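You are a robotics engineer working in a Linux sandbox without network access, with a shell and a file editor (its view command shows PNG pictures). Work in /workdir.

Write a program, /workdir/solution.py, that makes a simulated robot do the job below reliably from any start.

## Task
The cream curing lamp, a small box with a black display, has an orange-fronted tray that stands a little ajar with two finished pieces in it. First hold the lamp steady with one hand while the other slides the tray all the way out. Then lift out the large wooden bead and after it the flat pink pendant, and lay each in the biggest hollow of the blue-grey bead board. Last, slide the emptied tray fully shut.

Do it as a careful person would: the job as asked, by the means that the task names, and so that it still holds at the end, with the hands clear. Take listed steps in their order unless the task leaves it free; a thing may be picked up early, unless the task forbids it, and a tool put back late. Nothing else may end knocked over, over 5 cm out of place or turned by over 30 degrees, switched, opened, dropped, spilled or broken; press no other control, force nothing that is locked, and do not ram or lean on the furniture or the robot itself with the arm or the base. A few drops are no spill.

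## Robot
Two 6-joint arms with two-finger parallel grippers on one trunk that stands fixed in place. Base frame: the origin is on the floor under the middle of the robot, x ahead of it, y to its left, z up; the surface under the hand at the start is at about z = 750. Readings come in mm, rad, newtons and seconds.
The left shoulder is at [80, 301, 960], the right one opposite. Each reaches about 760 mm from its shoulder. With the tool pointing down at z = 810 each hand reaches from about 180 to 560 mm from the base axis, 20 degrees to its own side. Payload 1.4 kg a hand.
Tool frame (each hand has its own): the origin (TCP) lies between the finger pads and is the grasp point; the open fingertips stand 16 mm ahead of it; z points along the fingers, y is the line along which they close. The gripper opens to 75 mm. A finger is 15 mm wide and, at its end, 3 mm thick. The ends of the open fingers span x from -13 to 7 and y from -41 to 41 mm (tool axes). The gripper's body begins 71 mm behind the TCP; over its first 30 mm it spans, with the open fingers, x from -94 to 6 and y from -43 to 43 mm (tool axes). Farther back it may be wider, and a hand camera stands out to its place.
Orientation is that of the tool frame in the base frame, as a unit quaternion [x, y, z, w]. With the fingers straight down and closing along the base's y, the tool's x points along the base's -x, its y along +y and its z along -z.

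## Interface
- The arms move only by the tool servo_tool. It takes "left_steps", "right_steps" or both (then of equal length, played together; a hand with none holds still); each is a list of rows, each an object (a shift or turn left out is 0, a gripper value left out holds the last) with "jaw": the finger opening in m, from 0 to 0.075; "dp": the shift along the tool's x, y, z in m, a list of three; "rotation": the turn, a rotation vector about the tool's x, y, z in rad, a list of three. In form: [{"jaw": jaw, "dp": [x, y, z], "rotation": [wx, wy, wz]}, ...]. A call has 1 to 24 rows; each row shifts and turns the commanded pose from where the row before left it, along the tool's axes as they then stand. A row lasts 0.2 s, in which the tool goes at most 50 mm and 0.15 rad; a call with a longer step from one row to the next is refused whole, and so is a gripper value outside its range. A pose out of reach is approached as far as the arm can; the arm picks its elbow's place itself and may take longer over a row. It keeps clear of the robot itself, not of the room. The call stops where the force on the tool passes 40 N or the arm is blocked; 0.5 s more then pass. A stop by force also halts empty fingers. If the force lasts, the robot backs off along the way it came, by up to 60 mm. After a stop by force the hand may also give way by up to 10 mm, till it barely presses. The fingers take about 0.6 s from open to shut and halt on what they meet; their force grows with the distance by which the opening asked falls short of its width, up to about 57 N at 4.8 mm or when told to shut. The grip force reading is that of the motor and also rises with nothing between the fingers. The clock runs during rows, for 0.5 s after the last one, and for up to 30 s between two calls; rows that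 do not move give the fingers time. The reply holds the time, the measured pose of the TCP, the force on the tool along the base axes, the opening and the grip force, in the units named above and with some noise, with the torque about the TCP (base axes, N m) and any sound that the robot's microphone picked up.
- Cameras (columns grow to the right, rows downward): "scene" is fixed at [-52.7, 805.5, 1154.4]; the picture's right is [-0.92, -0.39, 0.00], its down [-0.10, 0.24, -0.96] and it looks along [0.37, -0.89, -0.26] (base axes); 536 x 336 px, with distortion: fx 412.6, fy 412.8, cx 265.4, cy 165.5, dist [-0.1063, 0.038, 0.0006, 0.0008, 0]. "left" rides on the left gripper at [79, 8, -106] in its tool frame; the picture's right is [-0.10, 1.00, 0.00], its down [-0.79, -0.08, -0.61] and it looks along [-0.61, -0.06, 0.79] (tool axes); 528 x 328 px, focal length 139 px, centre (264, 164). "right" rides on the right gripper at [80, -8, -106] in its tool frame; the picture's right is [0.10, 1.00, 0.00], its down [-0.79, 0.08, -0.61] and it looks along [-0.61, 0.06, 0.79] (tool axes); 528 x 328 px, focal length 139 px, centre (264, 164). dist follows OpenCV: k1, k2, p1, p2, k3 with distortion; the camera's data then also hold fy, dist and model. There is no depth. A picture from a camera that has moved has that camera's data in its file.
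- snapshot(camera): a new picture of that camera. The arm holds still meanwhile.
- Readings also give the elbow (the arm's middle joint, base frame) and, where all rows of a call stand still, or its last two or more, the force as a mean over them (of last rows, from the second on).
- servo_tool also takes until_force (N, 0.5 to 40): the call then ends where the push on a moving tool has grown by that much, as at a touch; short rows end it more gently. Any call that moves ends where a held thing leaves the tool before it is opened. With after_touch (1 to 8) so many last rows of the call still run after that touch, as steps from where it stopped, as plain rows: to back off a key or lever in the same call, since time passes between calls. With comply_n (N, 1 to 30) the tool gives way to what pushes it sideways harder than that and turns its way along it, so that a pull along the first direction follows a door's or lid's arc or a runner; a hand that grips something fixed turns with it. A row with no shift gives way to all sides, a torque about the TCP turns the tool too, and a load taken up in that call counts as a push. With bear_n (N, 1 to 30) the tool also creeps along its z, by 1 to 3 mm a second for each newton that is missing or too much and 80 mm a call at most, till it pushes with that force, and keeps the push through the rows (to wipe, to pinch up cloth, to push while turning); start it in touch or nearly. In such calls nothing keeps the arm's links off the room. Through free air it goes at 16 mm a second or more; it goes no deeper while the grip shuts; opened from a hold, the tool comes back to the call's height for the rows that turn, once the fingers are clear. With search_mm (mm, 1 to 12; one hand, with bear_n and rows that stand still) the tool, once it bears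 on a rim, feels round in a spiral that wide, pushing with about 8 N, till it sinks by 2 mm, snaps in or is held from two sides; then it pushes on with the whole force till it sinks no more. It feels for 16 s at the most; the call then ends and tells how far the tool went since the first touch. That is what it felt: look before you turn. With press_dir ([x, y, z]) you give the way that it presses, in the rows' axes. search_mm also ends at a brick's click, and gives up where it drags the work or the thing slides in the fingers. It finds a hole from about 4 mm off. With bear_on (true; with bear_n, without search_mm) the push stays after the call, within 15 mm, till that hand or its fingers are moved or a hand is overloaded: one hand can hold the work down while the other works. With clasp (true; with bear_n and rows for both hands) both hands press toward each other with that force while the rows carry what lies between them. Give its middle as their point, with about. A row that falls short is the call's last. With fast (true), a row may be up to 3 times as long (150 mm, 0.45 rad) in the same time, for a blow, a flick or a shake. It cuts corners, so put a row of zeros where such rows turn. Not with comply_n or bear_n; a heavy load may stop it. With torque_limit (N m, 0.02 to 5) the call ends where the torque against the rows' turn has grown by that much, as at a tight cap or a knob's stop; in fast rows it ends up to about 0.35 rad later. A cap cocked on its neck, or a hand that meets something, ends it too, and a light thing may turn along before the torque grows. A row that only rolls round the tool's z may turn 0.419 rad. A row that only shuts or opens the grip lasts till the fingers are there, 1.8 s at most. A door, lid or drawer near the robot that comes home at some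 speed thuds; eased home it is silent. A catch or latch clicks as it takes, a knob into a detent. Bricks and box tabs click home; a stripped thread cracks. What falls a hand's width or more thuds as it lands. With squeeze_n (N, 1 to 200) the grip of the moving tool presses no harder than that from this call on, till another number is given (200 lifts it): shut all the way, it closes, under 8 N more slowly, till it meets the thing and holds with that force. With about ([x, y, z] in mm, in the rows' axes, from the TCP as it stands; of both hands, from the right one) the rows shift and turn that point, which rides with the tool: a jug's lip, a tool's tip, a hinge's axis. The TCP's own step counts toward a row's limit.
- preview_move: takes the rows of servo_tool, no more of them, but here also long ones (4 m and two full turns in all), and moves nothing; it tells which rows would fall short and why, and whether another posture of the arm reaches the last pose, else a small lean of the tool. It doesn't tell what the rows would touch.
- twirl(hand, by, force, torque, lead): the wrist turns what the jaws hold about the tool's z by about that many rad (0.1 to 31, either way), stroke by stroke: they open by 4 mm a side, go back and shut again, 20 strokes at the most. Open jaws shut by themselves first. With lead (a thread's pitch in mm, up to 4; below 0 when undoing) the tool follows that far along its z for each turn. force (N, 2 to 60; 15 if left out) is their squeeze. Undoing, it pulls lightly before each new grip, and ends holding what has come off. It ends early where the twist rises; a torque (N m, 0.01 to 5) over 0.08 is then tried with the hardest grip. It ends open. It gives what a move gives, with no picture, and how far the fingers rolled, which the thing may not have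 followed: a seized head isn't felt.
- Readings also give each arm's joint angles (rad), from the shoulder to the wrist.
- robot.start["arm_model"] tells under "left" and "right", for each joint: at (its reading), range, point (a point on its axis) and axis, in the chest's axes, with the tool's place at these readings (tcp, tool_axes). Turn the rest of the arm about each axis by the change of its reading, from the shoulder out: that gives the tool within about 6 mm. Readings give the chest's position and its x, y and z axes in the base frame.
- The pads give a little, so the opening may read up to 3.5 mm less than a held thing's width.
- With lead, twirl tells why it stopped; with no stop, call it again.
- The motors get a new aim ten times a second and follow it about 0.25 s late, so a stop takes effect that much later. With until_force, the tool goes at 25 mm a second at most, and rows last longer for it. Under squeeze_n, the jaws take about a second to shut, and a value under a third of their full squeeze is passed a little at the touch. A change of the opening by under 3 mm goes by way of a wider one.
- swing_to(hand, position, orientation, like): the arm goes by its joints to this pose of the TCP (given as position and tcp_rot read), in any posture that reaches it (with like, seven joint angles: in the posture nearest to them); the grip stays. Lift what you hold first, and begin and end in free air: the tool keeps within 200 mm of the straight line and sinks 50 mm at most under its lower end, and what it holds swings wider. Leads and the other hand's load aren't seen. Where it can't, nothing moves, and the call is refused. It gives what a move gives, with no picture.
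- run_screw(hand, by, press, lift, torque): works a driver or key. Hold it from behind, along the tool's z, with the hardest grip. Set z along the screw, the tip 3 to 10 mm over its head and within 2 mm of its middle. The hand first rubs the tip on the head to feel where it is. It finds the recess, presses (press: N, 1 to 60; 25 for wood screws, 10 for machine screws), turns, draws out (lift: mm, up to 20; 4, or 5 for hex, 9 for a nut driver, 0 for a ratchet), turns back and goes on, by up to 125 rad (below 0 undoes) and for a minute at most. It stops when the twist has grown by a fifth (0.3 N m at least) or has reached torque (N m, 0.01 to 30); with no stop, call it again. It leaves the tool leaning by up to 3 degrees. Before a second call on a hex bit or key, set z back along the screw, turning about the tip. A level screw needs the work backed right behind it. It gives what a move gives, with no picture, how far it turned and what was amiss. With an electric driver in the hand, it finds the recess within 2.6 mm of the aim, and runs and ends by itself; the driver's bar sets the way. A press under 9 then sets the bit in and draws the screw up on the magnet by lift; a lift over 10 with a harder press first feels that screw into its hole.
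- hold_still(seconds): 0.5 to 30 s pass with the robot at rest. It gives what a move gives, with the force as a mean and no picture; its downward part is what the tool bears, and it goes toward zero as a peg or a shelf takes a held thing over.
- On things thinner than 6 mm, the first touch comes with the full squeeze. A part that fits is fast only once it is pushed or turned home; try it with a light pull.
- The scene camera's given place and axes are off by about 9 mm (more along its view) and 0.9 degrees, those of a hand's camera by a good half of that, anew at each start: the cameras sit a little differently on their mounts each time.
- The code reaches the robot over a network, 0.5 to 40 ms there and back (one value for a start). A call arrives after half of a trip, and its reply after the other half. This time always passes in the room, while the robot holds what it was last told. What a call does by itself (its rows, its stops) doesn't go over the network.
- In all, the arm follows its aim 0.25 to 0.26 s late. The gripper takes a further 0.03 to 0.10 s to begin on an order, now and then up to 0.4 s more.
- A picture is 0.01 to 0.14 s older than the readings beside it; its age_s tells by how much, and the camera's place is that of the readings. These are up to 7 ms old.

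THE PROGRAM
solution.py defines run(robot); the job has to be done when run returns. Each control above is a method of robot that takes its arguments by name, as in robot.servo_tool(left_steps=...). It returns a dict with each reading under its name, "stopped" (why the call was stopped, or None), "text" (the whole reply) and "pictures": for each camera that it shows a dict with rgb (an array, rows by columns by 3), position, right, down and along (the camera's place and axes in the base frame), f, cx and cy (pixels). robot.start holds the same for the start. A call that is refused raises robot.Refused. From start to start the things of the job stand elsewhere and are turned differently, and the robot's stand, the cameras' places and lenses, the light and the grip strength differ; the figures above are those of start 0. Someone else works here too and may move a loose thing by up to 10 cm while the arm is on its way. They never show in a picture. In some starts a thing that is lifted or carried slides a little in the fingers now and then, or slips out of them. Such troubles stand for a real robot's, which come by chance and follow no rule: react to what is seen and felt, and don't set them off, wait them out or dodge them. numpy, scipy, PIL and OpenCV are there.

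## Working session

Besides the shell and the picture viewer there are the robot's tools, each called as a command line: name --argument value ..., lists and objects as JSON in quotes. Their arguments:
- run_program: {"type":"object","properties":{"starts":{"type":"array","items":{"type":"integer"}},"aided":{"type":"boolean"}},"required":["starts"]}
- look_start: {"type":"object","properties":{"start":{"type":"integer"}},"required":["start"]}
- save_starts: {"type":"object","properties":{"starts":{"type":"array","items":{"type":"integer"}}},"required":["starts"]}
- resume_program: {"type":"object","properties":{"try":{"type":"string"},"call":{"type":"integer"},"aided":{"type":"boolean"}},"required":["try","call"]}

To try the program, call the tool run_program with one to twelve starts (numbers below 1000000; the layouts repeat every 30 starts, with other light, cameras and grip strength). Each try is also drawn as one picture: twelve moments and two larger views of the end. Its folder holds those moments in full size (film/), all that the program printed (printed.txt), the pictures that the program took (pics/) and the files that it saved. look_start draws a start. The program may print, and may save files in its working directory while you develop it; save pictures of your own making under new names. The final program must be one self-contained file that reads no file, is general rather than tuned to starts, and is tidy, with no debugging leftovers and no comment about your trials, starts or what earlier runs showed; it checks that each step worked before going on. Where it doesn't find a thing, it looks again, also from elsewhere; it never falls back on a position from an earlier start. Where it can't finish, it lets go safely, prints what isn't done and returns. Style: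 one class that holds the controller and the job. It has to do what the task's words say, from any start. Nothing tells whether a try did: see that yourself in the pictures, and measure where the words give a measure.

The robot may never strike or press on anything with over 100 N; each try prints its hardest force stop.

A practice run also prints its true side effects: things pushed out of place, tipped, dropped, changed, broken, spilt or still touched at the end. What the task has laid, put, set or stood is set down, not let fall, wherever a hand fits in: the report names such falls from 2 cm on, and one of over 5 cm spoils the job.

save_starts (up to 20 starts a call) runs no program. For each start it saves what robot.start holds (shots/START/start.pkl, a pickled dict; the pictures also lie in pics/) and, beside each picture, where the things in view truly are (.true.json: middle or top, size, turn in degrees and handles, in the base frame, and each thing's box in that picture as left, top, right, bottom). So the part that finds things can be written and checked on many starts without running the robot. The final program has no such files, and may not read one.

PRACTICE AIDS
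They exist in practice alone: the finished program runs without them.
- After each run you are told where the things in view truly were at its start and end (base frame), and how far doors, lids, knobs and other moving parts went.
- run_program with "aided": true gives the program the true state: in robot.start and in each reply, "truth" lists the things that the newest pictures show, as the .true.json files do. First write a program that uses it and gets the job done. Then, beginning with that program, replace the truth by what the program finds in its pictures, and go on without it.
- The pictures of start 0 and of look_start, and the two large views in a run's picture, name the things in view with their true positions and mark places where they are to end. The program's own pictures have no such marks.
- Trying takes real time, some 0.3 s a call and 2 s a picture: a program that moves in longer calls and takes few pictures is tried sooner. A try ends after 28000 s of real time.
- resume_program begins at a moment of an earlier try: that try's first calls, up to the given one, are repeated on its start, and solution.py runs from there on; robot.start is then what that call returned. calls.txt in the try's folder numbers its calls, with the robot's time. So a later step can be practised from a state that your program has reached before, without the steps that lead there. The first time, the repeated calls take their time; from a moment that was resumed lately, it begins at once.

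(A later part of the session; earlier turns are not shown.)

```bash
cd /workdir/src && cat g_piece.py z_tail.py
```

```text
    # ------------------------------------------------------------ the pieces

    def look_for(self, name, around, distance, radius, eyes):
        """Look at a place, and note the pieces that show round it; true if the named one does."""
        view = self.look_at(self.free_hands(), [self.where(around) + [0, 0, 4]], distance, eyes)
        eyes.append(self.eye(view)[:3, 3])
        for thing in ("lamp", "board"):
            self.observe(view, thing, search=thing == around.thing)
        seen = {each: self.see_piece(view, each, self.where(around), radius if each == name else 60) for each in PIECES}
        self.pieces.update({each: place for each, place in seen.items() if place})
        return seen[name] is not None

    def find_piece(self, name):
        """Look for a piece where it was last, then in the tray and the hollow, then farther and farther round."""
        tray = resting("tray", "lamp", 0, -10 - self.travel, TRAY_FLOOR)
        last, eyes = self.pieces.get(name, tray), []
        if self.look_for(name, last, 200, 70, eyes):
            return self.pieces[name]
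        x, y, _ = self.where(last)
        rings = [(x + out * np.cos(angle), y + out * np.sin(angle)) for out in (150, 320) for angle in np.arange(6) * 60 * DEG]
        for around in [last, tray, resting("big hollow", "board", 0, 45, HOLLOW_FLOOR)] + [
                resting("table", "table", x, y, 0) for x, y in rings if 150 < x < 750 and abs(y) < 650]:
            if self.look_for(name, around, 270, 200, eyes) and self.look_for(name, self.pieces[name], 200, 30, []):
                return self.pieces[name]
        self.pieces[name] = last
        raise RuntimeError(f"the {name} was not found")

    def grasp(self, place, yaw, lean, lift=0.0):
        """The tool with its fingertips on either side of a place, so far above what the piece rests on."""
        x, y, z = self.where(place)
        return tool_pose(x, y, z + TIP_RADIUS + lift, yaw, lean)

    def finger_room(self, name, place, points):
        """Least distance of finger points from all that stands higher than a place."""
        gaps = [np.full(points.shape[:-2], 99.0)]
        if place.on != "lamp top":
            gaps += self.lamp_gap(points, 0, self.travel)
        if place.on == "tray":
            x, _, z = np.moveaxis(local(self.frame("lamp"), points), -1, 0)
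            gaps.append(np.maximum(PAN[1, 0] - 3 - np.abs(x), z - PAN[1, 2]).min(-1))
        if place.on in ("big hollow", "small hollow", "table"):
            points_there = local(self.frame("board"), points)
            inside = [-box_distance(points_there, block(area, -99, 99)) for area in [BIG_HOLLOW, *SMALL_HOLLOWS]]
            gaps.append(np.max([box_distance(points_there, block(BOARD, 0, BOARD_TOP)), *inside], 0).min(-1))
        for other in set(self.pieces) - {name}:
            centre = self.where(self.pieces[other]) + [0, 0, 4]
            gaps.append(np.linalg.norm(points - centre, axis=-1).min(-1) - PIECES[other].width / 2)
        return np.min(gaps, 0)

    def grasps(self, hand, name, places):
        """The ways for a hand to have a piece between its fingers at the places: the best heading for each lean."""
        found = []
        for place in places:
            point = self.where(place)
            x, y = point[:2] - self.arms[hand].base
            turns = np.arange(-110, 111, 10)[:, None] * DEG
            yaws = np.arctan2(y, x) + turns
            goal = self.grasp(place, yaws, LEANS)
            cost = np.maximum(self.strain(hand, goal, self.travel), self.strain(hand, raised(goal)))
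            cost += 1.5 * LEANS ** 2 + 0.2 * turns ** 2
            fingers = carry(goal, finger_points(PIECES[name].width + 16).reshape(-1, 3))
            cost += 0.35 * crowding(np.maximum(self.finger_room(name, place, fingers), -1), 8)
            for above in (raised(goal), pose(z=30) @ goal):
                cost += 0.7 * self.hidden(point + [0, 0, 4], (above @ self.mounts[hand])[..., :3, 3])
            if place.loop is not None:
                loop = self.frame(place.thing)[:3, :2] @ [np.cos(place.loop), np.sin(place.loop)]
                cost += 25 * np.maximum(np.abs(goal[..., :3, 1] @ loop) - 0.65, 0) ** 2
            found += [SimpleNamespace(cost=cost[k, j], hand=hand, place=place, yaw=yaws[k, 0], lean=LEANS[j])
                      for j, k in enumerate(cost.argmin(0))]
        return found

    def hollow_places(self, name):
        """Places on the big hollow's floor that leave room for, or are clear of, the other piece."""
        other = next((self.where(place) for each, place in self.pieces.items() if each != name and place.on == "big hollow"), None)
        places = [resting("big hollow", "board", x, 44, HOLLOW_FLOOR) for x in (-30, -20, 20, 30)]
        return [place for place in places if other is None or np.linalg.norm(self.where(place) - other) > 34]

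    def relay_places(self):
        """Bare spots of the table that both hands reach."""
        view = self.look_at(self.free_hands(), np.array([[400.0, 0.0, TABLE]]), 330)
        self.observe(view, "lamp", search=False)
        grid, room = bare_table(view, np.linalg.solve(self.eye(view), pose(400, 0, TABLE)), 240, 2.5)
        points, room = grid[::4, ::4] + [400, 0, TABLE], room[::4, ::4]
        for thing, box in (("lamp", LAMP_BODY + [[0, -25 - self.travel, 0], [0, 0, 0]]), ("board", block(BOARD, 0, BOARD_TOP))):
            room = np.minimum(room, box_distance(local(self.frame(thing), points), box))
        reach = np.max([np.linalg.norm(points[..., :2] - arm.base, axis=-1) for arm in self.arms.values()], 0)
        score = np.where((room > 32) & (points[..., 0] > 240), np.minimum(room, 60) - 0.25 * np.maximum(reach, 470), -np.inf)
        places = []
        while len(places) < 4 and np.isfinite(score.max()):
            best = points.reshape(-1, 3)[score.argmax()]
            places.append(resting("table", "table", *best[:2], 0))
            score[np.linalg.norm(points - best, axis=-1) < 45] = -np.inf
        return places

    def pair(self, picks, lays):
        """The cheapest pick and lay that one hand can join without tilting the piece much; None if all cost too much."""
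        pairs = [(pick.cost + lay.cost + 12 * (pick.lean - lay.lean) ** 2, pick, lay) for pick in picks for lay in lays
                 if pick.hand == lay.hand and abs(pick.lean - lay.lean) < 0.35 and max(pick.cost, lay.cost) < COST_LIMIT]
        return min(pairs, key=lambda pair: pair[0])[1:] if pairs else None

    def plan_carry(self, name):
        """How to pick a piece up, and the spot of the table for a change of hands if no hand reaches both ends."""
        picks = [pick for hand in HANDS for pick in self.grasps(hand, name, [self.pieces[name]])]
        lays = [lay for hand in HANDS for lay in self.grasps(hand, name, self.hollow_places(name))]
        direct = self.pair(picks, lays)
        if direct:
            self.say('direct', direct[0].hand, direct[0].cost, direct[0].lean, direct[1].cost, direct[1].lean)  #DEV
            return direct[0], []
        layer = min(lays, key=lambda lay: lay.cost).hand
        spots = [spot for spot in self.relay_places() if self.pair(self.grasps(layer, name, [spot]), lays)]
        relay = self.pair(picks, self.grasps(OTHER[layer], name, spots))
        if not relay:
            raise RuntimeError(f"no hand can bring the {name} to the hollow")
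        self.say('relay', relay[0].hand, relay[0].cost, relay[0].lean, relay[1].cost, relay[1].lean, relay[1].place.at)  #DEV
        return relay[0], [relay[1].place]

    def aim_anew(self, name, pick):
        """Correct a pick by a new picture of the hand's own camera; true if that shows the piece."""
        view, before = self.snapshot(pick.hand), self.where(pick.place)
        if pick.place.thing != "table":
            self.observe(view, pick.place.thing, search=False)
        place = self.see_piece(view, name, before, 24)
        spots = colour_spots(view, np.linalg.solve(self.eye(view), pose(*before) @ pose(z=PIECES[name].middle)), name, 30)
        if place is None and (self.hidden(before + [0, 0, 4], self.eye(view)[:3, 3]) or any(np.linalg.norm(spots, axis=1) < 8)):
            return False
        if place is None or np.linalg.norm(self.where(place) - before) > 14:
            raise RuntimeError(f"the {name} is no longer where it was")
        self.pieces[name] = pick.place = place
        return True

    def lower(self, hand, goal, lift):
        """Come down in shrinking steps to so far above a goal, and rest there without pressing."""
        self.move(hand, pose(z=lift + 6) @ goal, 4)
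        for _ in range(3):
            if -self.miss(hand, goal)[2] > lift + 1.0:
                self.move(hand, pose(z=lift) @ goal, 1.5)
                self.note2('lower', hand, goal)  #DEV
        self.relax(hand)

    def pick_up(self, name):
        pick, relay = self.plan_carry(name)
        hand, piece = pick.hand, PIECES[name]
        self.park(OTHER[hand])
        self.go(hand, raised(self.grasp(pick.place, pick.yaw, pick.lean)), jaw=75)
        if not self.aim_anew(name, pick) and pick.place.thing != "table":
            self.stays(pick.place.thing, hand)
        self.move(hand, self.grasp(pick.place, pick.yaw, pick.lean, 36), 12, jaw=piece.width + 16)
        self.aim_anew(name, pick)
        self.move(hand, self.grasp(pick.place, pick.yaw, pick.lean, 20), 6, tolerance=2)
        goal = self.grasp(pick.place, pick.yaw, pick.lean)
        self.lower(hand, goal, piece.lift)
        self.note2('pick', hand, goal)  #DEV
        self.laid.discard(name)
        self.grip(hand, 0, squeeze_n=SQUEEZE)
        self.note2('gripped', hand, goal)  #DEV
        if not 0.55 * piece.width < self.jaws[hand] < piece.width + 8:
            self.grip(hand, piece.width + 16)
            raise RuntimeError(f"the fingers missed the {name}")
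        self.held = SimpleNamespace(name=name, hand=hand, lean=pick.lean, cost=0.0, elsewhere=relay or [pick.place],
                                    lift=np.clip(-self.miss(hand, goal)[2], 0, 6))
        self.move(hand, self.grasp(pick.place, pick.yaw, pick.lean, 20), 5)
        self.rise(hand)
        self.check_hold()

    def check_hold(self):
        """If the fingers have shut on nothing, note that the piece has fallen from where the hand is."""
        held = self.held
        if held and self.jaws[held.hand] < 0.4 * PIECES[held.name].width:
            x, y, _ = carry(self.tool(held.hand), TIP)
            self.pieces[held.name] = self.resting_place([x, y, TABLE + 999], [x, y, TABLE], held.name)
            self.held = None
            raise RuntimeError(f"the {held.name} slipped out of the fingers")

    def lay_down(self, places):
        """Set the held piece down at one of the places; false if the hand reaches none of them."""
        name, hand = self.held.name, self.held.hand
        plan = self.pair([self.held], self.grasps(hand, name, places))
        if plan is None:
            return False
        lay = plan[1]
        self.park(OTHER[hand])
        self.go(hand, raised(self.grasp(lay.place, lay.yaw, lay.lean)))
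        if lay.place.thing != "table":
            self.stays(lay.place.thing, hand)
        self.move(hand, self.grasp(lay.place, lay.yaw, lay.lean, 36), 12)
        if lay.place.thing != "table" and not self.observe(self.snapshot(hand), lay.place.thing, search=False):
            self.stays(lay.place.thing, hand)
        self.move(hand, self.grasp(lay.place, lay.yaw, lay.lean, 20), 6, tolerance=2.5)
        goal = self.grasp(lay.place, lay.yaw, lay.lean)
        self.lower(hand, goal, self.held.lift)
        self.note2('lay', hand, goal)  #DEV
        self.check_hold()
        self.grip(hand, PIECES[name].width + 12)
        self.pieces[name], self.held = lay.place, None
        self.laid.add(name)
        self.move(hand, pose(z=20) @ goal, 6)
        self.rise(hand)
        return True

    def bring(self, name):
        """Take a piece toward the big hollow unless it has been laid there and is seen there; true in that case."""
        if self.held is None:
            place = self.find_piece(name)
            if name in self.laid and place.on == "big hollow" and within(BIG_FLOOR, *place.at[:2], -4):
                return True
            self.pick_up(name)
        else:
            self.inspect("board")
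        if not self.lay_down(self.hollow_places(name)) and not self.lay_down(self.held.elsewhere):
            raise RuntimeError(f"there is nowhere to set the {name} down")
        return False

    # ------------------------------------------------------------ the job

    def recover(self):
        """After a trouble, let the arms come to rest and lift both hands clear."""
        self.call("hold_still", seconds=1.5)
        for action in (self.check_hold, *(lambda hand=hand: self.rise(hand) for hand in HANDS)):
            self.attempt(action)

    def attempt(self, action, *arguments):
        """The action's result, or None after a trouble, which is told."""
        try:
            return action(*arguments)
        except (RuntimeError, self.robot.Refused) as trouble:
            print(f"Trouble: {trouble}.")
            return None

    def achieve(self, tries, step, *arguments):
        """Repeat a step, which looks first and acts if it must, till it finds its aim met."""
        for _ in range(tries):
            met = self.attempt(step, *arguments)
            if met:
                return True
            if met is None:
                self.recover()
        return False

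    def run(self):
        steps = [("find the lamp and the board", 2, self.find_things), ("slide the tray out", 6, self.open_tray),
                 ("lay the bead in the big hollow", 12, self.bring, "bead"),
                 ("lay the pendant in the big hollow", 12, self.bring, "pendant"), ("shut the tray", 6, self.shut_tray),
                 *((f"see that the {name} still lies in the big hollow", 6, self.bring, name) for name in PIECES)]
        while steps and self.achieve(*steps[0][1:]):
            steps.pop(0)
        if self.held:
            self.attempt(self.lay_down, self.held.elsewhere)
        for hand in HANDS:
            self.attempt(self.park, hand)
        print("Not done: " + "; ".join(step[0] for step in steps) + "." if steps else "The job is done.")


def run(robot):
    TrayJob(robot).run()
```

```bash
cd /workdir/src && cat c_vision.py
```

```text
# ---------------------------------------------------------------- pictures

def camera_pose(picture):
    return from_axes([picture[key] for key in ("right", "down", "along")], picture["position"])


def project(picture, points):
    """Pixel indices (column, row) of points given in the camera's axes."""
    xy = points[..., :2] / np.maximum(points[..., 2:], 1.0)
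    if picture.get("dist") is not None:
        k1, k2, p1, p2, k3 = picture["dist"]
        x, y = np.moveaxis(xy, -1, 0)
        r2 = np.minimum(x * x + y * y, 1.5)
        tangential = np.stack([2 * p1 * x * y + p2 * (r2 + 2 * x * x), p1 * (r2 + 2 * y * y) + 2 * p2 * x * y], -1)
        xy = xy * (1 + r2 * (k1 + r2 * (k2 + r2 * k3)))[..., None] + tangential
    return xy * [picture["f"], picture.get("fy", picture["f"])] + [picture["cx"] - 0.5, picture["cy"] - 0.5]


def sample(image, pixels):
    """The image at the given pixels, 0 outside it."""
    pixels = np.clip(pixels, -9, 9999).astype(np.float32)
    return cv2.remap(image, pixels[..., 0], pixels[..., 1], cv2.INTER_LINEAR)


def channels(rgb):
    """Images that rise toward the inside of the things that are looked for."""
    rgb = rgb.astype(np.float32)
    grey = rgb.mean(2)
    low, white, high = np.percentile(grey, [75, 85, 92])
    tint = np.log((cv2.GaussianBlur(rgb, (0, 0), 0.7) + 4) / (np.median(rgb[(grey >= low) & (grey <= high)], 0) + 4))
    red, yellow, light = tint[..., 0] - tint[..., 1], tint[..., 1] - tint[..., 2], tint.mean(2)
    slate = ((red + 0.14) ** 2 + (red + yellow + 0.22) ** 2) / 0.16 ** 2 + ((light + 0.7) / 0.65) ** 4
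    lit = np.clip((light + 2.0) / 0.6, 0, 1) * np.clip((0.65 - red) / 0.2, 0, 1)
    images = {"dark": -grey / white, "black": -0.4 * np.log(grey / white + 0.03), "slate": np.exp(-slate),
              "orange": 0.5 * (rgb[..., 0] - rgb[..., 1]) / (rgb[..., 0] + rgb[..., 1] + 0.3 * white),
              "bead": lit * np.clip(np.minimum(red + yellow, 3 * np.minimum(red, yellow)), -0.1, 0.7),
              "pendant": lit * np.clip(np.minimum(red - yellow, 2 * red), -0.1, 0.5),
              "tint": np.dstack([red, yellow, light])}
    return {name: image.astype(np.float32) for name, image in images.items()}


def plan_view(view, plane, radius, cell, image):
    """A picture laid flat on the z = 0 plane of a frame (given in the camera's axes): values, and where valid."""
    steps = np.arange(-(radius // cell), radius // cell + 1) * cell
    grid = np.dstack([*np.meshgrid(steps, steps), np.zeros((len(steps),) * 2)])
    points = carry(plane, grid)
    pixels = project(view.picture, points)
    return sample(image, pixels), (sample(view.free, pixels) > 0.9) & (points[..., 2] > 20), grid


# An outline is an array of rows: point, direction along the edge, direction toward the inside.

def segment(a, b, inward, count):
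    a, b = np.array(a, float), np.array(b, float)
    points = np.linspace(a, b, 2 * count + 1)[1::2]
    return np.hstack([points, np.tile(np.r_[(b - a) / np.linalg.norm(b - a), inward], (count, 1))])


def rectangle(x0, x1, y0, y1, z, corner, spacing):
    along_x, along_y = (round((length - 2 * corner) / spacing) for length in (x1 - x0, y1 - y0))
    return np.vstack([segment((x0 + corner, y, z), (x1 - corner, y, z), (0, side, 0), along_x)
                      for y, side in ((y0, 1), (y1, -1))]
                     + [segment((x, y0 + corner, z), (x, y1 - corner, z), (side, 0, 0), along_y)
                        for x, side in ((x0, 1), (x1, -1))])


def circle(x, y, radius, z, count):
    angles = np.arange(count) * 2 * np.pi / count
    cos, sin, zero = np.cos(angles), np.sin(angles), 0 * angles
    return np.c_[x + radius * cos, y + radius * sin, z + zero, -sin, cos, zero, -cos, -sin, zero]


def silhouette(box, eye, corner, spacing):
    """The long edges of a box that bound it as seen from the eye."""
    edges = []
    facing = np.array([eye < box[0], eye > box[1]])
    for a in np.flatnonzero(box[1] - box[0] > 20):
        b, c = (a + 1) % 3, (a + 2) % 3
        for i, j in np.ndindex(2, 2):
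            if facing[i, b] != facing[j, c]:
                ends = box + [[corner], [-corner]]
                ends[:, b], ends[:, c] = box[i, b], box[j, c]
                inward = box.mean(0) - ends.mean(0)
                edges.append(segment(*ends, inward / np.linalg.norm(inward), round(np.ptp(ends[:, a]) / spacing)))
    return np.vstack(edges)


def finger_outline(jaw):
    z = np.array([14, 5, -5, -15, -25, -35, -45.0])
    outer = np.c_[7 + 0 * z, jaw / 2 + np.array([1.82, 3.95, 5.63, 7.51, 11.69, 15.89, 20.11]), z]
    inner = np.array([[-4.21, 0.14, 12], [-11.57, 0.08, 4], [-20.21, 0.28, -6], [-29.32, 0.97, -16],
                      [-39.03, 1.69, -26]]) + [0, jaw / 2, 0]
    finger = np.vstack([segment(a, b, (0, side, 0), 3)
                        for line, side in ((outer, -1), (inner, 1)) for a, b in zip(line, line[1:])]
                       + [segment((7, jaw / 2 + 0.7, 11.78), (7, jaw / 2 + 1.7, 11.78), (0, 0, -1), 2)])
    return [("dark", np.vstack([finger, finger * np.tile([1, -1, 1], 3)]), 1.0)]


def lamp_outline(eye, fine):
    """Marks on the lamp's top, as (channel, outline, weight)."""
    marks = [("dark" if fine else "black", rectangle(*DISPLAY, LAMP_TOP - 0.25, 2, 3.7), 0.7),
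             ("dark", circle(*START_KEY, LAMP_TOP + 1, 16), 1.0),
             ("dark", np.vstack([circle(*screw, LAMP_TOP - 0.3, 8) for screw in SCREWS]), 0.5)]
    return marks + [("dark", rectangle(*DISPLAY_FRAME, LAMP_TOP, 3, 4.2), 1.0)] * fine


def panel_outline(eye, travel):
    edges = silhouette(slid(PANEL, travel), eye, 2, 7)
    hidden = behind_box(edges[:, :3], eye, LAMP_BODY + [[2], [-2]]) | behind_box(edges[:, :3], eye, slid(PAN, travel))
    return edges[~hidden]


def board_outline(eye, fine):
    rims = [rectangle(*hollow, BOARD_TOP, 6, 9) for hollow in [BIG_HOLLOW, *SMALL_HOLLOWS]]
    rims.append(rectangle(-60, 70, *GROOVES[2:], BOARD_TOP, 0, 11)[:24])
    return [("black", silhouette(block(BOARD, 0, BOARD_TOP), eye, 16, 9), 0.5), ("black", np.vstack(rims), 0.5)]


def edge_profiles(view, frame, channel, outline, offsets):
    """Pixels of an outline, their inward normals, and the channel's slope at offsets along these."""
    pixels, along, inward = (project(view.picture, carry(frame, outline[:, :3] + 0.1 * direction))
                             for direction in (0, outline[:, 3:6], outline[:, 6:9]))
    along = (along - pixels) / (np.linalg.norm(along - pixels, axis=1, keepdims=True) + 1e-12)
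    normals = along[:, ::-1] * [-1, 1]
    normals *= np.sign((normals * (inward - pixels)).sum(1, keepdims=True))
    lines = pixels[:, None] + offsets[:, None] * normals[:, None]
    values = np.mean([map_coordinates(view.channels[channel], (lines + k * along[:, None]).T[::-1], order=1,
                                      mode="nearest").T for k in (-0.8, 0.0, 0.8)], 0)
    return pixels, normals, 2 * gaussian_filter1d(values, 1.0, axis=1, order=1)


def in_view(view, frame, points):
    points = carry(frame, points)
    return (sample(view.free, project(view.picture, points)[None])[0] > 0.9) & (points[:, 2] > 20)


def find_edges(view, frame, channel, outline, reach):
    """The strongest edge within reach of each outline point: its pixel, normal and contrast."""
    offsets = np.arange(-reach - 1.5, reach + 1.51, 0.5)
    pixels, normals, slope = edge_profiles(view, frame, channel, outline, offsets)
    peak = (slope >= np.roll(slope, 1, 1)) & (slope >= np.roll(slope, -1, 1)) & (np.abs(offsets) <= reach)
    score = np.where(peak, slope * np.exp(-0.5 * (offsets / reach) ** 2), 0)
    best = score.argmax(1).clip(1, len(offsets) - 2)
    a, b, c = (slope[np.arange(len(outline)), best + k] for k in (-1, 0, 1))
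    shift = offsets[best] + 0.5 * np.clip(0.5 * (a - c) / np.minimum(a - 2 * b + c, -1e-9), -1, 1)
    return pixels + shift[:, None] * normals, normals, np.where(score.max(1) > 0.012, b, 0)


def fit_outline(view, frame, outlines, reaches, spread, travel=None, masked=True):
    """Refine a thing's pose in the camera's axes (and the tray's travel) till its outlines lie on edges."""
    first, prior = frame, np.diag(1 / np.r_[[spread[0]] * 3, [spread[1]] * 3, 10.0] ** 2)
    for reach in reaches:
        eye = local(frame, (0, 0, 0))
        groups = outlines(eye, reach <= 2)
        sliding = panel_outline(eye, travel) if travel is not None else np.zeros((0, 9))
        groups = groups + [("orange", sliding, 1.0)] * bool(len(sliding))
        found = [find_edges(view, frame, channel, outline, reach) for channel, outline, _ in groups]
        targets, normals, contrast = (np.concatenate(part) for part in zip(*found))
        points = np.vstack([outline[:, :3] for _, outline, _ in groups])
        trust = np.concatenate([np.full(len(outline), weight) for _, outline, weight in groups])
        trust *= in_view(view, frame, points) if masked else 1.0
        slides = np.arange(len(points)) >= len(points) - len(sliding)
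        for _ in range(4):
            seen = carry(frame, points)
            miss = ((targets - project(view.picture, seen)) * normals).sum(1)
            depth = np.maximum(seen[:, 2:], 1.0)
            pull = np.c_[normals, -(normals * seen[:, :2] / depth).sum(1)] * view.picture["f"] / depth @ frame[:3, :3]
            rows = np.c_[pull, np.cross(points, pull), -pull[:, 1] * slides]
            weights = trust * np.minimum(contrast / 0.06, 1) / (1 + (miss / (0.35 * reach)) ** 2) / 0.6 ** 2
            information = rows.T @ (rows * weights[:, None]) + prior
            step = np.linalg.solve(information, rows.T @ (weights * miss) + prior @ np.r_[twist_between(frame, first), 0])
            frame = frame @ from_twist(step)
            if travel is not None:
                travel += step[6]
                points[slides, 1] -= step[6]
    good = trust * ((contrast > 0.02) & (np.abs(miss) < 0.6))
    covariance = np.linalg.inv(information)
    tray_seen = good[slides].sum() >= max(10, 0.5 * trust[slides].sum()) and covariance[6, 6] < 2.0 ** 2
    return SimpleNamespace(frame=frame, covariance=covariance[:6, :6], travel=travel if tray_seen else None,
                           support=good[~slides].sum(), expected=trust[~slides].sum(),
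                           quality=good[~slides].sum() / max(trust[~slides].sum(), 1))


def rough_travel(view, frame):
    """The tray's travel at which the orange front fits the picture best."""
    eye, scores = local(frame, (0, 0, 0)), []
    travels = np.arange(-3, TRAY_STROKE + 5, 1.5)
    for travel in travels:
        outline = panel_outline(eye, travel)
        slope = edge_profiles(view, frame, "orange", outline, np.arange(-2, 2.1, 0.5))[2] if len(outline) else None
        scores.append(0 if slope is None else (slope[:, 2:7].max(1) * in_view(view, frame, outline[:, :3])).sum())
    return travels[np.argmax(scores)]


def pattern(thing, x, y):
    """How dark the top of the lamp or board is at x, y, and how much each place counts."""
    if thing == "lamp":
        dark = 0.5 * within(DISPLAY_FRAME, x, y) + 0.5 * within(DISPLAY, x, y)
        key = np.hypot(x - START_KEY[0], y - START_KEY[1]) < START_KEY[2]
        return dark + 0.8 * key, within((-68, 68, -54, 50), x, y)
    dark = within(BOARD, x, y) + 0.2 * sum(within(part, x, y) for part in [BIG_HOLLOW, GROOVES, *SMALL_HOLLOWS])
    return dark, within(BOARD, x, y, 20)


def likeness(view, frame, thing):
    """Correlation of a thing's top with its pattern; for the lamp, the lesser of display and key."""
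    top, x, y = (LAMP_TOP, 66, 52) if thing == "lamp" else (BOARD_TOP, 129, 90)
    image, valid, grid = plan_view(view, frame @ pose(z=top), x, 1.5, view.channels["dark" if thing == "lamp" else "black"])
    dark = pattern(thing, grid[..., 0], grid[..., 1])[0].astype(np.float32)
    valid &= np.abs(grid[..., 1]) < y
    if thing == "board" and valid.any():
        valid &= np.abs(image - np.median(image[valid])) < 0.22

    def blur(values, sigma):
        return cv2.GaussianBlur(values * valid, (0, 0), sigma) / (cv2.GaussianBlur(np.float32(valid), (0, 0), sigma) + 1e-6)

    a, b = (blur(values, 1.2) - blur(values, 12 if thing == "lamp" else 5) for values in (image, dark))
    scores = []
    for part in (grid[..., 0] < 18, grid[..., 0] > 18) if thing == "lamp" else (np.abs(grid[..., 1]) < y,):
        use = part & valid
        shown = use[part & (dark > 0)].mean() > 0.4
        scores.append((a * b)[use].sum() / np.sqrt((a * a)[use].sum() * (b * b)[use].sum() + 1e-9) if shown else 0.0)
    return min(scores)


def match_pattern(view, plane, thing, radius, count):
    """The best few poses (x, y, yaw in the plane) of a thing's pattern, by masked correlation."""
    cell, half, channel = (3.5, 91, "dark") if thing == "lamp" else (6.0, 192, "slate")
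    image, valid, grid = plan_view(view, plane, radius + half, cell, view.channels[channel])
    valid = valid.astype(np.float32)
    image = cv2.GaussianBlur(image * valid, (0, 0), 0.8) / (cv2.GaussianBlur(valid, (0, 0), 0.8) + 1e-6) + 0.6 * (thing == "lamp")
    n = round(half / cell)
    x, y = np.meshgrid(*[np.arange(-n, n + 1) * cell] * 2)
    yaws, scores = np.arange(0, 360, 6) * DEG, []
    for yaw in yaws:
        dark, weight = (part.astype(np.float32) for part in
                        pattern(thing, x * np.cos(yaw) + y * np.sin(yaw), y * np.cos(yaw) - x * np.sin(yaw)))
        dark = cv2.GaussianBlur(dark, (0, 0), 0.9)
        dark -= (dark * weight).sum() / weight.sum()
        size, a, aa, b, bb, ab = (cv2.matchTemplate(valid * image ** i, weight * dark ** j, cv2.TM_CCORR)
                                  for i, j in ((0, 0), (1, 0), (2, 0), (0, 1), (0, 2), (1, 1)))
        size = np.maximum(size, 1)
        spread = (np.maximum(aa - a * a / size, 0) + 0.004 * size) * (weight * dark ** 2).sum()
        scores.append((ab - a * b / size) / np.sqrt(spread) * (np.maximum(bb, 1e-6) / (weight * dark ** 2).sum()) ** -0.25)
    scores, grid, found = np.array(scores), grid[n:-n, n:-n], []
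    for _ in range(count):
        k, i, j = np.unravel_index(scores.argmax(), scores.shape)
        if scores[k, i, j] < 0.45:
            break
        found.append(pose(*grid[i, j], yaws[k]))
        near = np.linalg.norm(grid - grid[i, j], axis=-1) < 40
        scores[(np.abs(wrap(yaws - yaws[k])) < 0.6)[:, None, None] & near] = 0
    return found


def colour_spots(view, plane, name, radius):
    """Places in a plane where a piece's colour stands out from the surroundings, the clearest first."""
    cell, width = 2.0, PIECES[name].width
    image, valid, grid = plan_view(view, plane, radius, cell, view.channels[name])
    inner, outer = (cv2.GaussianBlur(image * valid, (0, 0), share * width / cell) for share in (0.25, 0.7))
    score = (inner - outer) * valid
    peaks = (score > 0.04) & (score == cv2.dilate(score, np.ones((7, 7))))
    return grid[peaks][np.argsort(-score[peaks])]


def measure_piece(view, plane, name):
    """The middle (in the camera's axes) of the piece near a plane's origin; None if something else is there."""
    size = PIECES[name].radius
    if name == "bead":
        # A bead looks alike from all sides: face the plane toward the camera.
        sight = plane[:3, 3] / np.linalg.norm(plane[:3, 3])
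        across = np.cross([0, 1, 0], sight) / np.hypot(sight[0], sight[2])
        plane = from_axes([across, np.cross(sight, across), sight], plane[:3, 3])
    spokes, radii = circle(0, 0, 1, 0, 32)[:, :3], np.arange(0, 1.9, 0.04)
    rows = np.c_[spokes[:, :2], np.ones(len(spokes))]
    for _ in range(4):
        pixels = project(view.picture, carry(plane, size * radii[:, None] * spokes[:, None]))
        values, valid = sample(view.channels[name], pixels), sample(view.free, pixels) > 0.9
        drop = -gaussian_filter1d(values, 2.0, axis=1, order=1) / 0.04 * np.exp(-0.5 * ((radii - 1) / 0.45) ** 2)
        edges, strength = radii[drop.argmax(1)], drop.max(1) * valid[:, radii < 1.15].all(1)
        fit = np.array([0, 0, np.median(edges)])
        for spread in (0.5, 0.3, 0.15, 0.1):
            weights = np.clip(strength, 1e-6, 0.6) / (1 + ((edges - rows @ fit) / spread) ** 2) ** 2
            fit = np.linalg.solve(rows.T @ (rows * weights[:, None]), rows.T @ (weights * edges))
        plane = plane @ pose(*np.clip(size * fit[:2], -size, size))
    inside, outside = np.median(values[:, radii < 0.7]), np.median(values[:, radii > 1.45])
    round_share = np.mean((np.abs(edges - rows @ fit) < 0.16) & (strength > 0.2))
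    view.shapes = getattr(view, 'shapes', []) + [(name, inside, outside, fit[2], round_share, values[:, radii < 0.75].mean(1).min())]  #DEV
    fits = inside > 0.15 and inside - outside > 0.11 and 0.8 < fit[2] < 1.33 and round_share > 0.72
    return plane[:3, 3] if fits else None


def loop_heading(view, plane):
    """Where in its plane the golden loop stands out from the pendant at the origin."""
    angles = np.arange(0, 360, 10) * DEG
    rings = np.array([np.c_[radius * np.cos(angles), radius * np.sin(angles), 0 * angles] for radius in (16.5, 18, 19.5)])
    gold = sample(view.channels["tint"][..., 1].copy(), project(view.picture, carry(plane, rings))).mean(0)
    return angles[(gaussian_filter1d(gold, 0.8, mode="wrap") - gaussian_filter1d(gold, 3, mode="wrap")).argmax()]


def bare_table(view, plane, radius, cell):
    """A grid on the table, and how far each of its points is from anything that is not plain table."""
    tint, valid, grid = plan_view(view, plane, radius, cell, view.channels["tint"])
    light = tint[..., 2].copy()
    edges = np.abs(cv2.GaussianBlur(light, (0, 0), 2 / cell) - cv2.GaussianBlur(light, (0, 0), 6 / cell))
    bare = valid & (edges < 0.045) & (light > -0.6) & (np.abs(tint[..., :2]).max(2) < 0.1)
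    return grid, cell * cv2.distanceTransform(np.pad(np.uint8(bare), 1), cv2.DIST_L2, 5)[1:-1, 1:-1]
```

```bash
cd /workdir/src && cat d_est.py; cd ..; cat dev.py m1.py mk.sh sh.sh ed.py; ls
```

```text
class TrayJob:
    """The two-arm controller and the job."""

    def __init__(self, robot):
        self.robot = robot
        self.readings = {}  #DEV
        self.joints, self.jaws = {}, {}
        self.read(robot.start)
        self.arms = {hand: arm_model(robot.start, hand) for hand in HANDS}
        self.rng = np.random.default_rng(0)
        self.state = np.zeros(42)
        self.covariance = np.zeros((42, 42))
        self.mounts = {}
        for camera, picture in robot.start["pictures"].items():
            spread = np.r_[6, 6, 10, [0.8 * DEG] * 3] if camera == "scene" else np.r_[4, 4, 7, [0.4 * DEG] * 3]
            self.covariance[STATE[camera], STATE[camera]] = np.diag(spread ** 2)
            self.mounts[camera] = camera_pose(picture)
        for hand, arm in self.arms.items():
            tool, points, axes = forward(arm, self.joints[hand])
            self.mounts[hand] = np.linalg.solve(tool, self.mounts[hand])
            # The joints' errors turn the tool by some degrees, yet shift it by millimetres only.
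            shifts = np.cross(axes, tool[:3, 3] - points) / 7.0
            part = STATE[hand + " joints"]
            self.covariance[part, part] = np.linalg.inv(shifts @ shifts.T + np.eye(6) / (2 * DEG) ** 2)
        self.found = set()
        self.travel = 0.0
        self.first_pictures = robot.start["pictures"]
        self.hints = {"lamp": [], "board": []}
        self.command = dict.fromkeys(HANDS)
        self.sides = {hand: np.zeros(6) for hand in HANDS}
        self.margin = 18.0
        self.pieces = {}
        self.laid = set()
        self.held = None

    # ------------------------------------------------------------ readings

    def call(self, name, **arguments):
        reply = getattr(self.robot, name)(**arguments)
        self.read(reply)
        return reply

    def read(self, reply):
        self.readings.update(reply)  #DEV
        for hand in HANDS:
            if hand + "_joint angles" in reply:
                self.joints[hand] = np.array(reply[hand + "_joint angles"])[JOINTS]
                self.jaws[hand] = reply[hand + "_gripper_width"]

    def offsets(self, hand):
        return self.state[STATE[hand + " joints"]]

    def angles(self, hand):
        """The true joint angles, as far as they are known."""
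        return self.joints[hand] + self.offsets(hand)

    def tool(self, hand):
        return forward(self.arms[hand], self.angles(hand))[0]

    def frame(self, thing):
        return pose(z=TABLE) if thing == "table" else pose(*self.state[STATE[thing]])

    # ------------------------------------------------------------ seeing

    def eye(self, view, state=None):
        """The pose of the camera that took a view."""
        state = self.state if state is None else state
        mount = self.mounts[view.camera] @ pose(*state[STATE[view.camera]])
        if view.camera == "scene":
            return mount
        return forward(self.arms[view.camera], view.joints + state[STATE[view.camera + " joints"]])[0] @ mount

    def snapshot(self, camera):
        picture = self.call("snapshot", camera=camera)["pictures"][camera]
        if camera in HANDS:
            # The arm may have crept on since its last readings; the picture tells where to.
            tool = camera_pose(picture) @ np.linalg.inv(self.mounts[camera])
            self.joints[camera] = inverse(self.arms[camera], tool, self.joints[camera])[0]
        return self.make_view(camera, picture)

    def make_view(self, camera, picture):
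        """Prepare a picture: calibrate on the open fingers in it, and mask what the arms hide."""
        view = SimpleNamespace(camera=camera, picture=picture, channels=channels(picture["rgb"]),
                               joints=self.joints.get(camera))
        if camera in HANDS and self.jaws[camera] > 70:
            self.see_fingers(view)
        eye = self.eye(view)
        free = np.pad(np.ones(np.array(picture["rgb"].shape[:2]) - 6, np.float32), 3)
        rows, columns = np.indices(free.shape)
        rays = np.dstack([columns - picture["cx"], rows - picture["cy"], 0 * rows + picture["f"]])
        free[behind_box(carry(eye, 20 * rays), eye[:3, 3], BEAM + [[-10], [10]])] = 0.0
        for hand, arm in self.arms.items():
            for finger in finger_points(self.jaws[hand]):
                points = local(eye, carry(self.tool(hand), finger))
                if points[:, 2].min() > 15:
                    hull = cv2.convexHull(project(picture, points).round().astype(np.int32))
                    cv2.fillConvexPoly(free, hull, 0.0)
                    cv2.polylines(free, [hull], True, 0.0, 4 if hand == camera else 10)
            centres, radii = arm_spheres(arm, self.angles(hand))
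            for centre, radius in zip(local(eye, centres), radii):
                if centre[2] > max(1.3 * radius, 0.4 * np.linalg.norm(centre)):
                    middle = project(picture, centre).round().astype(int).tolist()
                    cv2.circle(free, middle, round(radius * picture["f"] / centre[2]), 0.0, -1)
        view.free = free
        return view

    def see_fingers(self, view):
        """Correct a hand camera's mount by where the open fingers show."""
        def predict(state):
            return np.linalg.inv(self.mounts[view.camera] @ pose(*state[STATE[view.camera]]))

        frame, outline = predict(self.state), finger_outline(self.jaws[view.camera])
        if view.camera not in self.found:
            shifts = np.mgrid[-15:16:1.5, -15:16:1.5, -24:25:3].reshape(3, -1).T
            normals = edge_profiles(view, frame, "dark", outline[0][1], np.zeros(1))[1]
            pixels = project(view.picture, carry(frame, outline[0][1][:, :3]) + shifts[:, None])
            dark = cv2.GaussianBlur(np.maximum(view.channels["dark"], -0.65), (0, 0), 1)
            contrast = (sample(dark, pixels + 1.5 * normals) - sample(dark, pixels - 1.5 * normals)).mean(1)
            frame = pose(*shifts[contrast.argmax()]) @ frame
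        fit = fit_outline(view, frame, lambda eye, fine: outline, (3, 2, 1.5, 1), (8, 1.5 * DEG), masked=False)
        if fit.quality > 0.65:
            self.fuse(view, predict, fit)
            self.found.add(view.camera)

    def innovation(self, view, predict, fit, state):
        """How far the state's prediction lies from a fit, the derivative of that, and its noise."""
        residual = twist_between(fit.frame, predict(state))
        rows = np.array([twist_between(fit.frame, predict(state + step)) - residual for step in 1e-4 * np.eye(42)]).T / 1e-4
        wobble = rows[:, STATE[view.camera]] * np.r_[0.5, 0.5, 0.004 * np.linalg.norm(fit.frame[:3, 3]), [0.15 * DEG] * 3]
        return residual, rows, fit.covariance + wobble @ wobble.T

    def fuse(self, view, predict, fit):
        """One update of the iterated Kalman filter."""
        state = self.state
        for _ in range(3):
            residual, rows, noise = self.innovation(view, predict, fit, state)
            gain = self.covariance @ rows.T @ np.linalg.inv(rows @ self.covariance @ rows.T + noise)
            state = self.state - gain @ (residual + rows @ (self.state - state))
        keep = np.eye(42) - gain @ rows
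        self.state, self.covariance = state, keep @ self.covariance @ keep.T + gain @ noise @ gain.T

    def fit_thing(self, view, thing, frame):
        """Fit the lamp or the board from a first guess of its pose in the camera's axes."""
        spread = (12, 2.5 * DEG)
        if thing == "lamp":
            fit = fit_outline(view, frame, lamp_outline, (5, 3, 2, 1.5), spread)
            if fit.quality > 0.4:
                fit = fit_outline(view, fit.frame, lamp_outline, (2, 1.5, 1), spread, rough_travel(view, fit.frame))
        else:
            fit = fit_outline(view, frame, board_outline, (7, 5, 4, 3, 2, 1.5, 1), spread)
        fit.likeness = likeness(view, fit.frame, thing)
        quality, support, alike = (0.55, 40, 0.75) if thing == "lamp" else (0.7, 60, 0.35)
        eye = local(fit.frame @ pose(z=TOPS[thing]), (0, 0, 0))
        fit.grazing = eye[2] < 0.3 * np.linalg.norm(eye)
        fit.sure = fit.quality > quality and fit.support > support and fit.likeness > alike and not fit.grazing
        return fit

    def observe(self, view, thing, search=True):
        """Look for the lamp or the board in a view, first where it was; the fit, or None."""
        def predict(state):
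            return np.linalg.solve(self.eye(view, state), pose(*state[part]))

        def surprise(fit):
            residual, rows, noise = self.innovation(view, predict, fit, self.state)
            return residual @ np.linalg.solve(rows @ self.covariance @ rows.T + noise, residual)

        part, known, fit = STATE[thing], thing in self.found, None
        self.fits = []  #DEV
        if known:
            self.covariance[part, part] += np.diag(np.r_[0.3, 0.3, 0.1, 0.1 * DEG, 0.03 * DEG, 0.03 * DEG] ** 2)
            fit = self.fit_thing(view, thing, predict(self.state))
            self.fits = [fit]  #DEV
            fit.d2 = surprise(fit)  #DEV
            if not (fit.sure or fit.quality > 0.7 and fit.support > 22 and not fit.grazing) or surprise(fit) > 25:
                fit = None
        if fit is None and search:
            top = TOPS[thing]
            centre, radius = (self.state[part][:2], 140.0) if known else ((430.0, 0.0), 480.0)
            plane = np.linalg.solve(self.eye(view), pose(*centre, TABLE + top))
            fits = [self.fit_thing(view, thing, plane @ match @ pose(z=-top))
                    for match in match_pattern(view, plane, thing, radius, 4)]
            self.fits += fits  #DEV
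            for f in fits: f.d2 = surprise(f) if known else 0  #DEV
            self.hints[thing] += [(fit.support * fit.likeness, carry(self.eye(view), fit.frame[:3, 3])) for fit in fits]
            fit = max((fit for fit in fits if fit.sure), key=lambda fit: fit.support * fit.likeness, default=None)
        self.note(view, thing, fit)  #DEV
        if fit is None:
            return None
        if not known or surprise(fit) > 40:
            seen = self.eye(view) @ fit.frame
            self.state[part] = *seen[:2, 3], TABLE, np.arctan2(seen[1, 0], seen[0, 0]), 0, 0
            self.covariance[part, :] = self.covariance[:, part] = 0
            lift, tilt = (1.5, 1.5 * DEG) if thing == "lamp" else (0.5, 0.2 * DEG)
            self.covariance[part, part] = np.diag(np.r_[60, 60, lift, 0.3, tilt, tilt] ** 2)
        self.fuse(view, predict, fit)
        self.found.add(thing)
        self.hints[thing].clear()
        if fit.travel is not None:
            self.travel = fit.travel
        return fit

    def resting_place(self, eye, point, name):
        """Where a piece lies that is seen from the eye toward a point: on the lamp, the tray, the board or the table."""
        levels = [("lamp top", "lamp", LAMP_TOP, [(-66, 66, -51, 51)]),
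                  ("tray", "lamp", TRAY_FLOOR, [(PAN[0, 0], PAN[1, 0], PAN[0, 1] - self.travel, PAN[0, 1])]),
                  ("big hollow", "board", HOLLOW_FLOOR, [BIG_HOLLOW]), ("small hollow", "board", HOLLOW_FLOOR, SMALL_HOLLOWS),
                  ("board top", "board", BOARD_TOP - 3 * (name == "bead"), [BOARD]), ("table", "table", 0.0, None)]
        for on, thing, height, areas in levels:
            a, b = local(self.frame(thing), [eye, point])
            x, y, _ = a + (b - a) * (height + PIECES[name].middle - a[2]) / (b[2] - a[2])
            if areas is None or any(within(area, x, y) for area in areas):
                return resting(on, thing, x, y, height)

    def where(self, place):
        return carry(self.frame(place.thing), place.at)

    def see_piece(self, view, name, near, radius):
        """The place of the piece that a view shows closest to a point, or None."""
        eye, places = self.eye(view), []
        plane = pose(*near) @ pose(z=PIECES[name].middle)

        def plane_at(place):
            return np.linalg.solve(eye, self.frame(place.thing) @ pose(*place.at) @ pose(z=PIECES[name].middle))

        for spot in colour_spots(view, np.linalg.solve(eye, plane), name, radius)[:40]:
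            middle = measure_piece(view, plane_at(self.resting_place(eye[:3, 3], carry(plane, spot), name)), name)
            if middle is not None:
                places.append(self.resting_place(eye[:3, 3], carry(eye, middle), name))
        place = min(places, key=lambda place: np.linalg.norm(self.where(place) - near), default=None)
        if place and name == "pendant":
            place.loop = loop_heading(view, plane_at(place) @ pose(z=-2))
        self.note3(view, name, place, places, near, radius)  #DEV
        return place

    def note(self, view, thing, fit): pass  #DEV
    def note3(self, *a): pass  #DEV


import pickle, traceback, builtins
np.set_printoptions(suppress=True, precision=1, linewidth=200)
DEVLOG=open('dev.txt','w')
def dprint(*a): builtins.print(*a,file=DEVLOG,flush=True)
def print(*a): builtins.print(*a); dprint('>>>',*a)
class Logged:
    def __init__(s, r): s.r=r; s.start=r.start; s.Refused=r.Refused; s.log=[('start',{},r.start)]; s.truth={}; s.moves=[]; s.now=[]; s.take(r.start)
    def take(s,r):
        if r.get('pictures'): s.now=r.get('truth',[]) or []
        for t in r.get('truth',[]) or []: s.truth[t['name']]=t
    def __getattr__(s,n):
        def f(**k):
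            r=getattr(s.r,n)(**k); s.log.append((n,k,r)); s.take(r)
            if r.get('stopped') or 'sound' in r['text'] or 'short' in r['text']: dprint('  !!',len(s.log)-1,n,r.get('stopped'),[l for l in r['text'].split('\n') if not l.startswith(('left_','right_','chest','time','truth'))][:4])
            return r
        return f
class DevJob(TrayJob):
    def say(s,*a): dprint('[%d t%.0f]'%(len(s.robot.log)-1,s.readings['time_s']),*[round(float(x),1) if isinstance(x,float) else x for x in a])
    def snap(s): return {'state':s.state.copy(),'travel':s.travel,'cov':s.covariance.copy(),'found':set(s.found)}
    def note(s,view,thing,fit):
        s.say('see',view.camera,thing,'OK' if fit else '--',' '.join('%.2f/%d/%.2f/d%.0f%s'%(f.quality,f.support,f.likeness,f.d2,'g'*int(f.grazing)) for f in s.fits if f is fit or f is s.fits[0]),*(('trav',fit and fit.travel and float(fit.travel),s.robot.truth.get('uv lamp tray',{}).get('now')) if thing=='lamp' else ()))
        s.robot.log.append(('state',{'thing':thing,'ok':bool(fit)},s.snap()))
    def note2(s,tag,hand,goal):
        s.say(tag,hand,'miss(lamp axes)',s.miss(hand,goal)@s.frame('lamp')[:3,:3],'F',np.array(s.readings[hand+'_contact_force'])@s.frame('lamp')[:3,:3],'slant',slant(goal)/DEG,'w',s.jaws[hand])
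        s.robot.log.append(('note',{'tag':tag,'hand':hand},{'goal':goal,'tool':s.tool(hand),**s.snap()}))
    def note4(s,hand,before,path,slack):
        s.robot.moves.append(dict(i=len(s.robot.log)-1,hand=hand,q0=before[0],c0=before[1],s0=before[2],path=path,slack=slack,q=s.joints[hand],c=s.command[hand],s=s.sides[hand],off=s.offsets(hand).copy(),held=bool(s.holds(hand)),lamp=s.frame('lamp')))
    def note3(s,view,name,place,places,near,radius):
        T=[np.array(t['centre']) for t in s.robot.now if t['name']==('large wooden bead' if name=='bead' else 'resin pendant')]
        e=min([s.where(place)-t for t in T],key=np.linalg.norm) if place and T else None
        sh=[' '.join('%.2f'%x for x in h[1:]) for h in getattr(view,'shapes',[]) if h[0]==name]
        s.say('piece',view.camera,name,*((place.on,place.at,'loop',place.loop and place.loop/DEG,'err',e,len(places)) if place else ('--',)),sh[:3])
        s.robot.log.append(('piece',{'name':name,'near':near,'radius':radius,'place':place and vars(place).copy()},s.snap()))
def run(robot):
    R=Logged(robot); J=DevJob(R)
    try: dev_main(J)
    except Exception: print(traceback.format_exc())
    finally: pickle.dump(R.log,open('log.pkl','wb')); pickle.dump(R.moves,open('moves.pkl','wb'))
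def dev_main(J): J.run()
cat src/[a-y]_*.py dev.py $1 > solution.py; python3 -m py_compile solution.py
# brief log of a run
sed -e "s/ \['.*//" -e 's/miss(lamp axes) //' -e 's/ loop None//' runs/$1/dev.txt | cut -c1-${2:-150} | grep -v " see \|piece.* --"
def sub(f,a,b):
    f='/workdir/src/'+f; s=open(f).read(); assert s.count(a)==1,(f,a,s.count(a)); open(f,'w').write(s.replace(a,b))
def cut(f,a,b,new):
    f='/workdir/src/'+f; s=open(f).read(); i=s.index(a); j=s.index(b,i) if b else len(s); open(f,'w').write(s[:i]+new+s[j:])
__pycache__
ba.py
base.py
cam.py
crop.py
dev.py
e1.py
e2.py
e3.py
e4.py
e5.py
ed.py
fake.py
fb.py
fit.py
g.py
kin.py
m1.py
m2.py
mk.sh
mont.py
offline.py
pics
plot.py
runs
sh.sh
shots
solution.py
src
src_bak1
src_bak2
start0
t.py
t1.py
t10.py
t11.py
t12.py
t13.py
t14.py
t15.py
t16.py
t17.py
t18.py
t19.py
t1b.py
t2.py
t20.py
t21.py
t22.py
t23.py
t24.py
t25.py
t26.py
t27.py
t28.py
t29.py
t3.py
t30.py
t4.py
t5.py
t6.py
t7.py
t8.py
t9.py
tab.py
```

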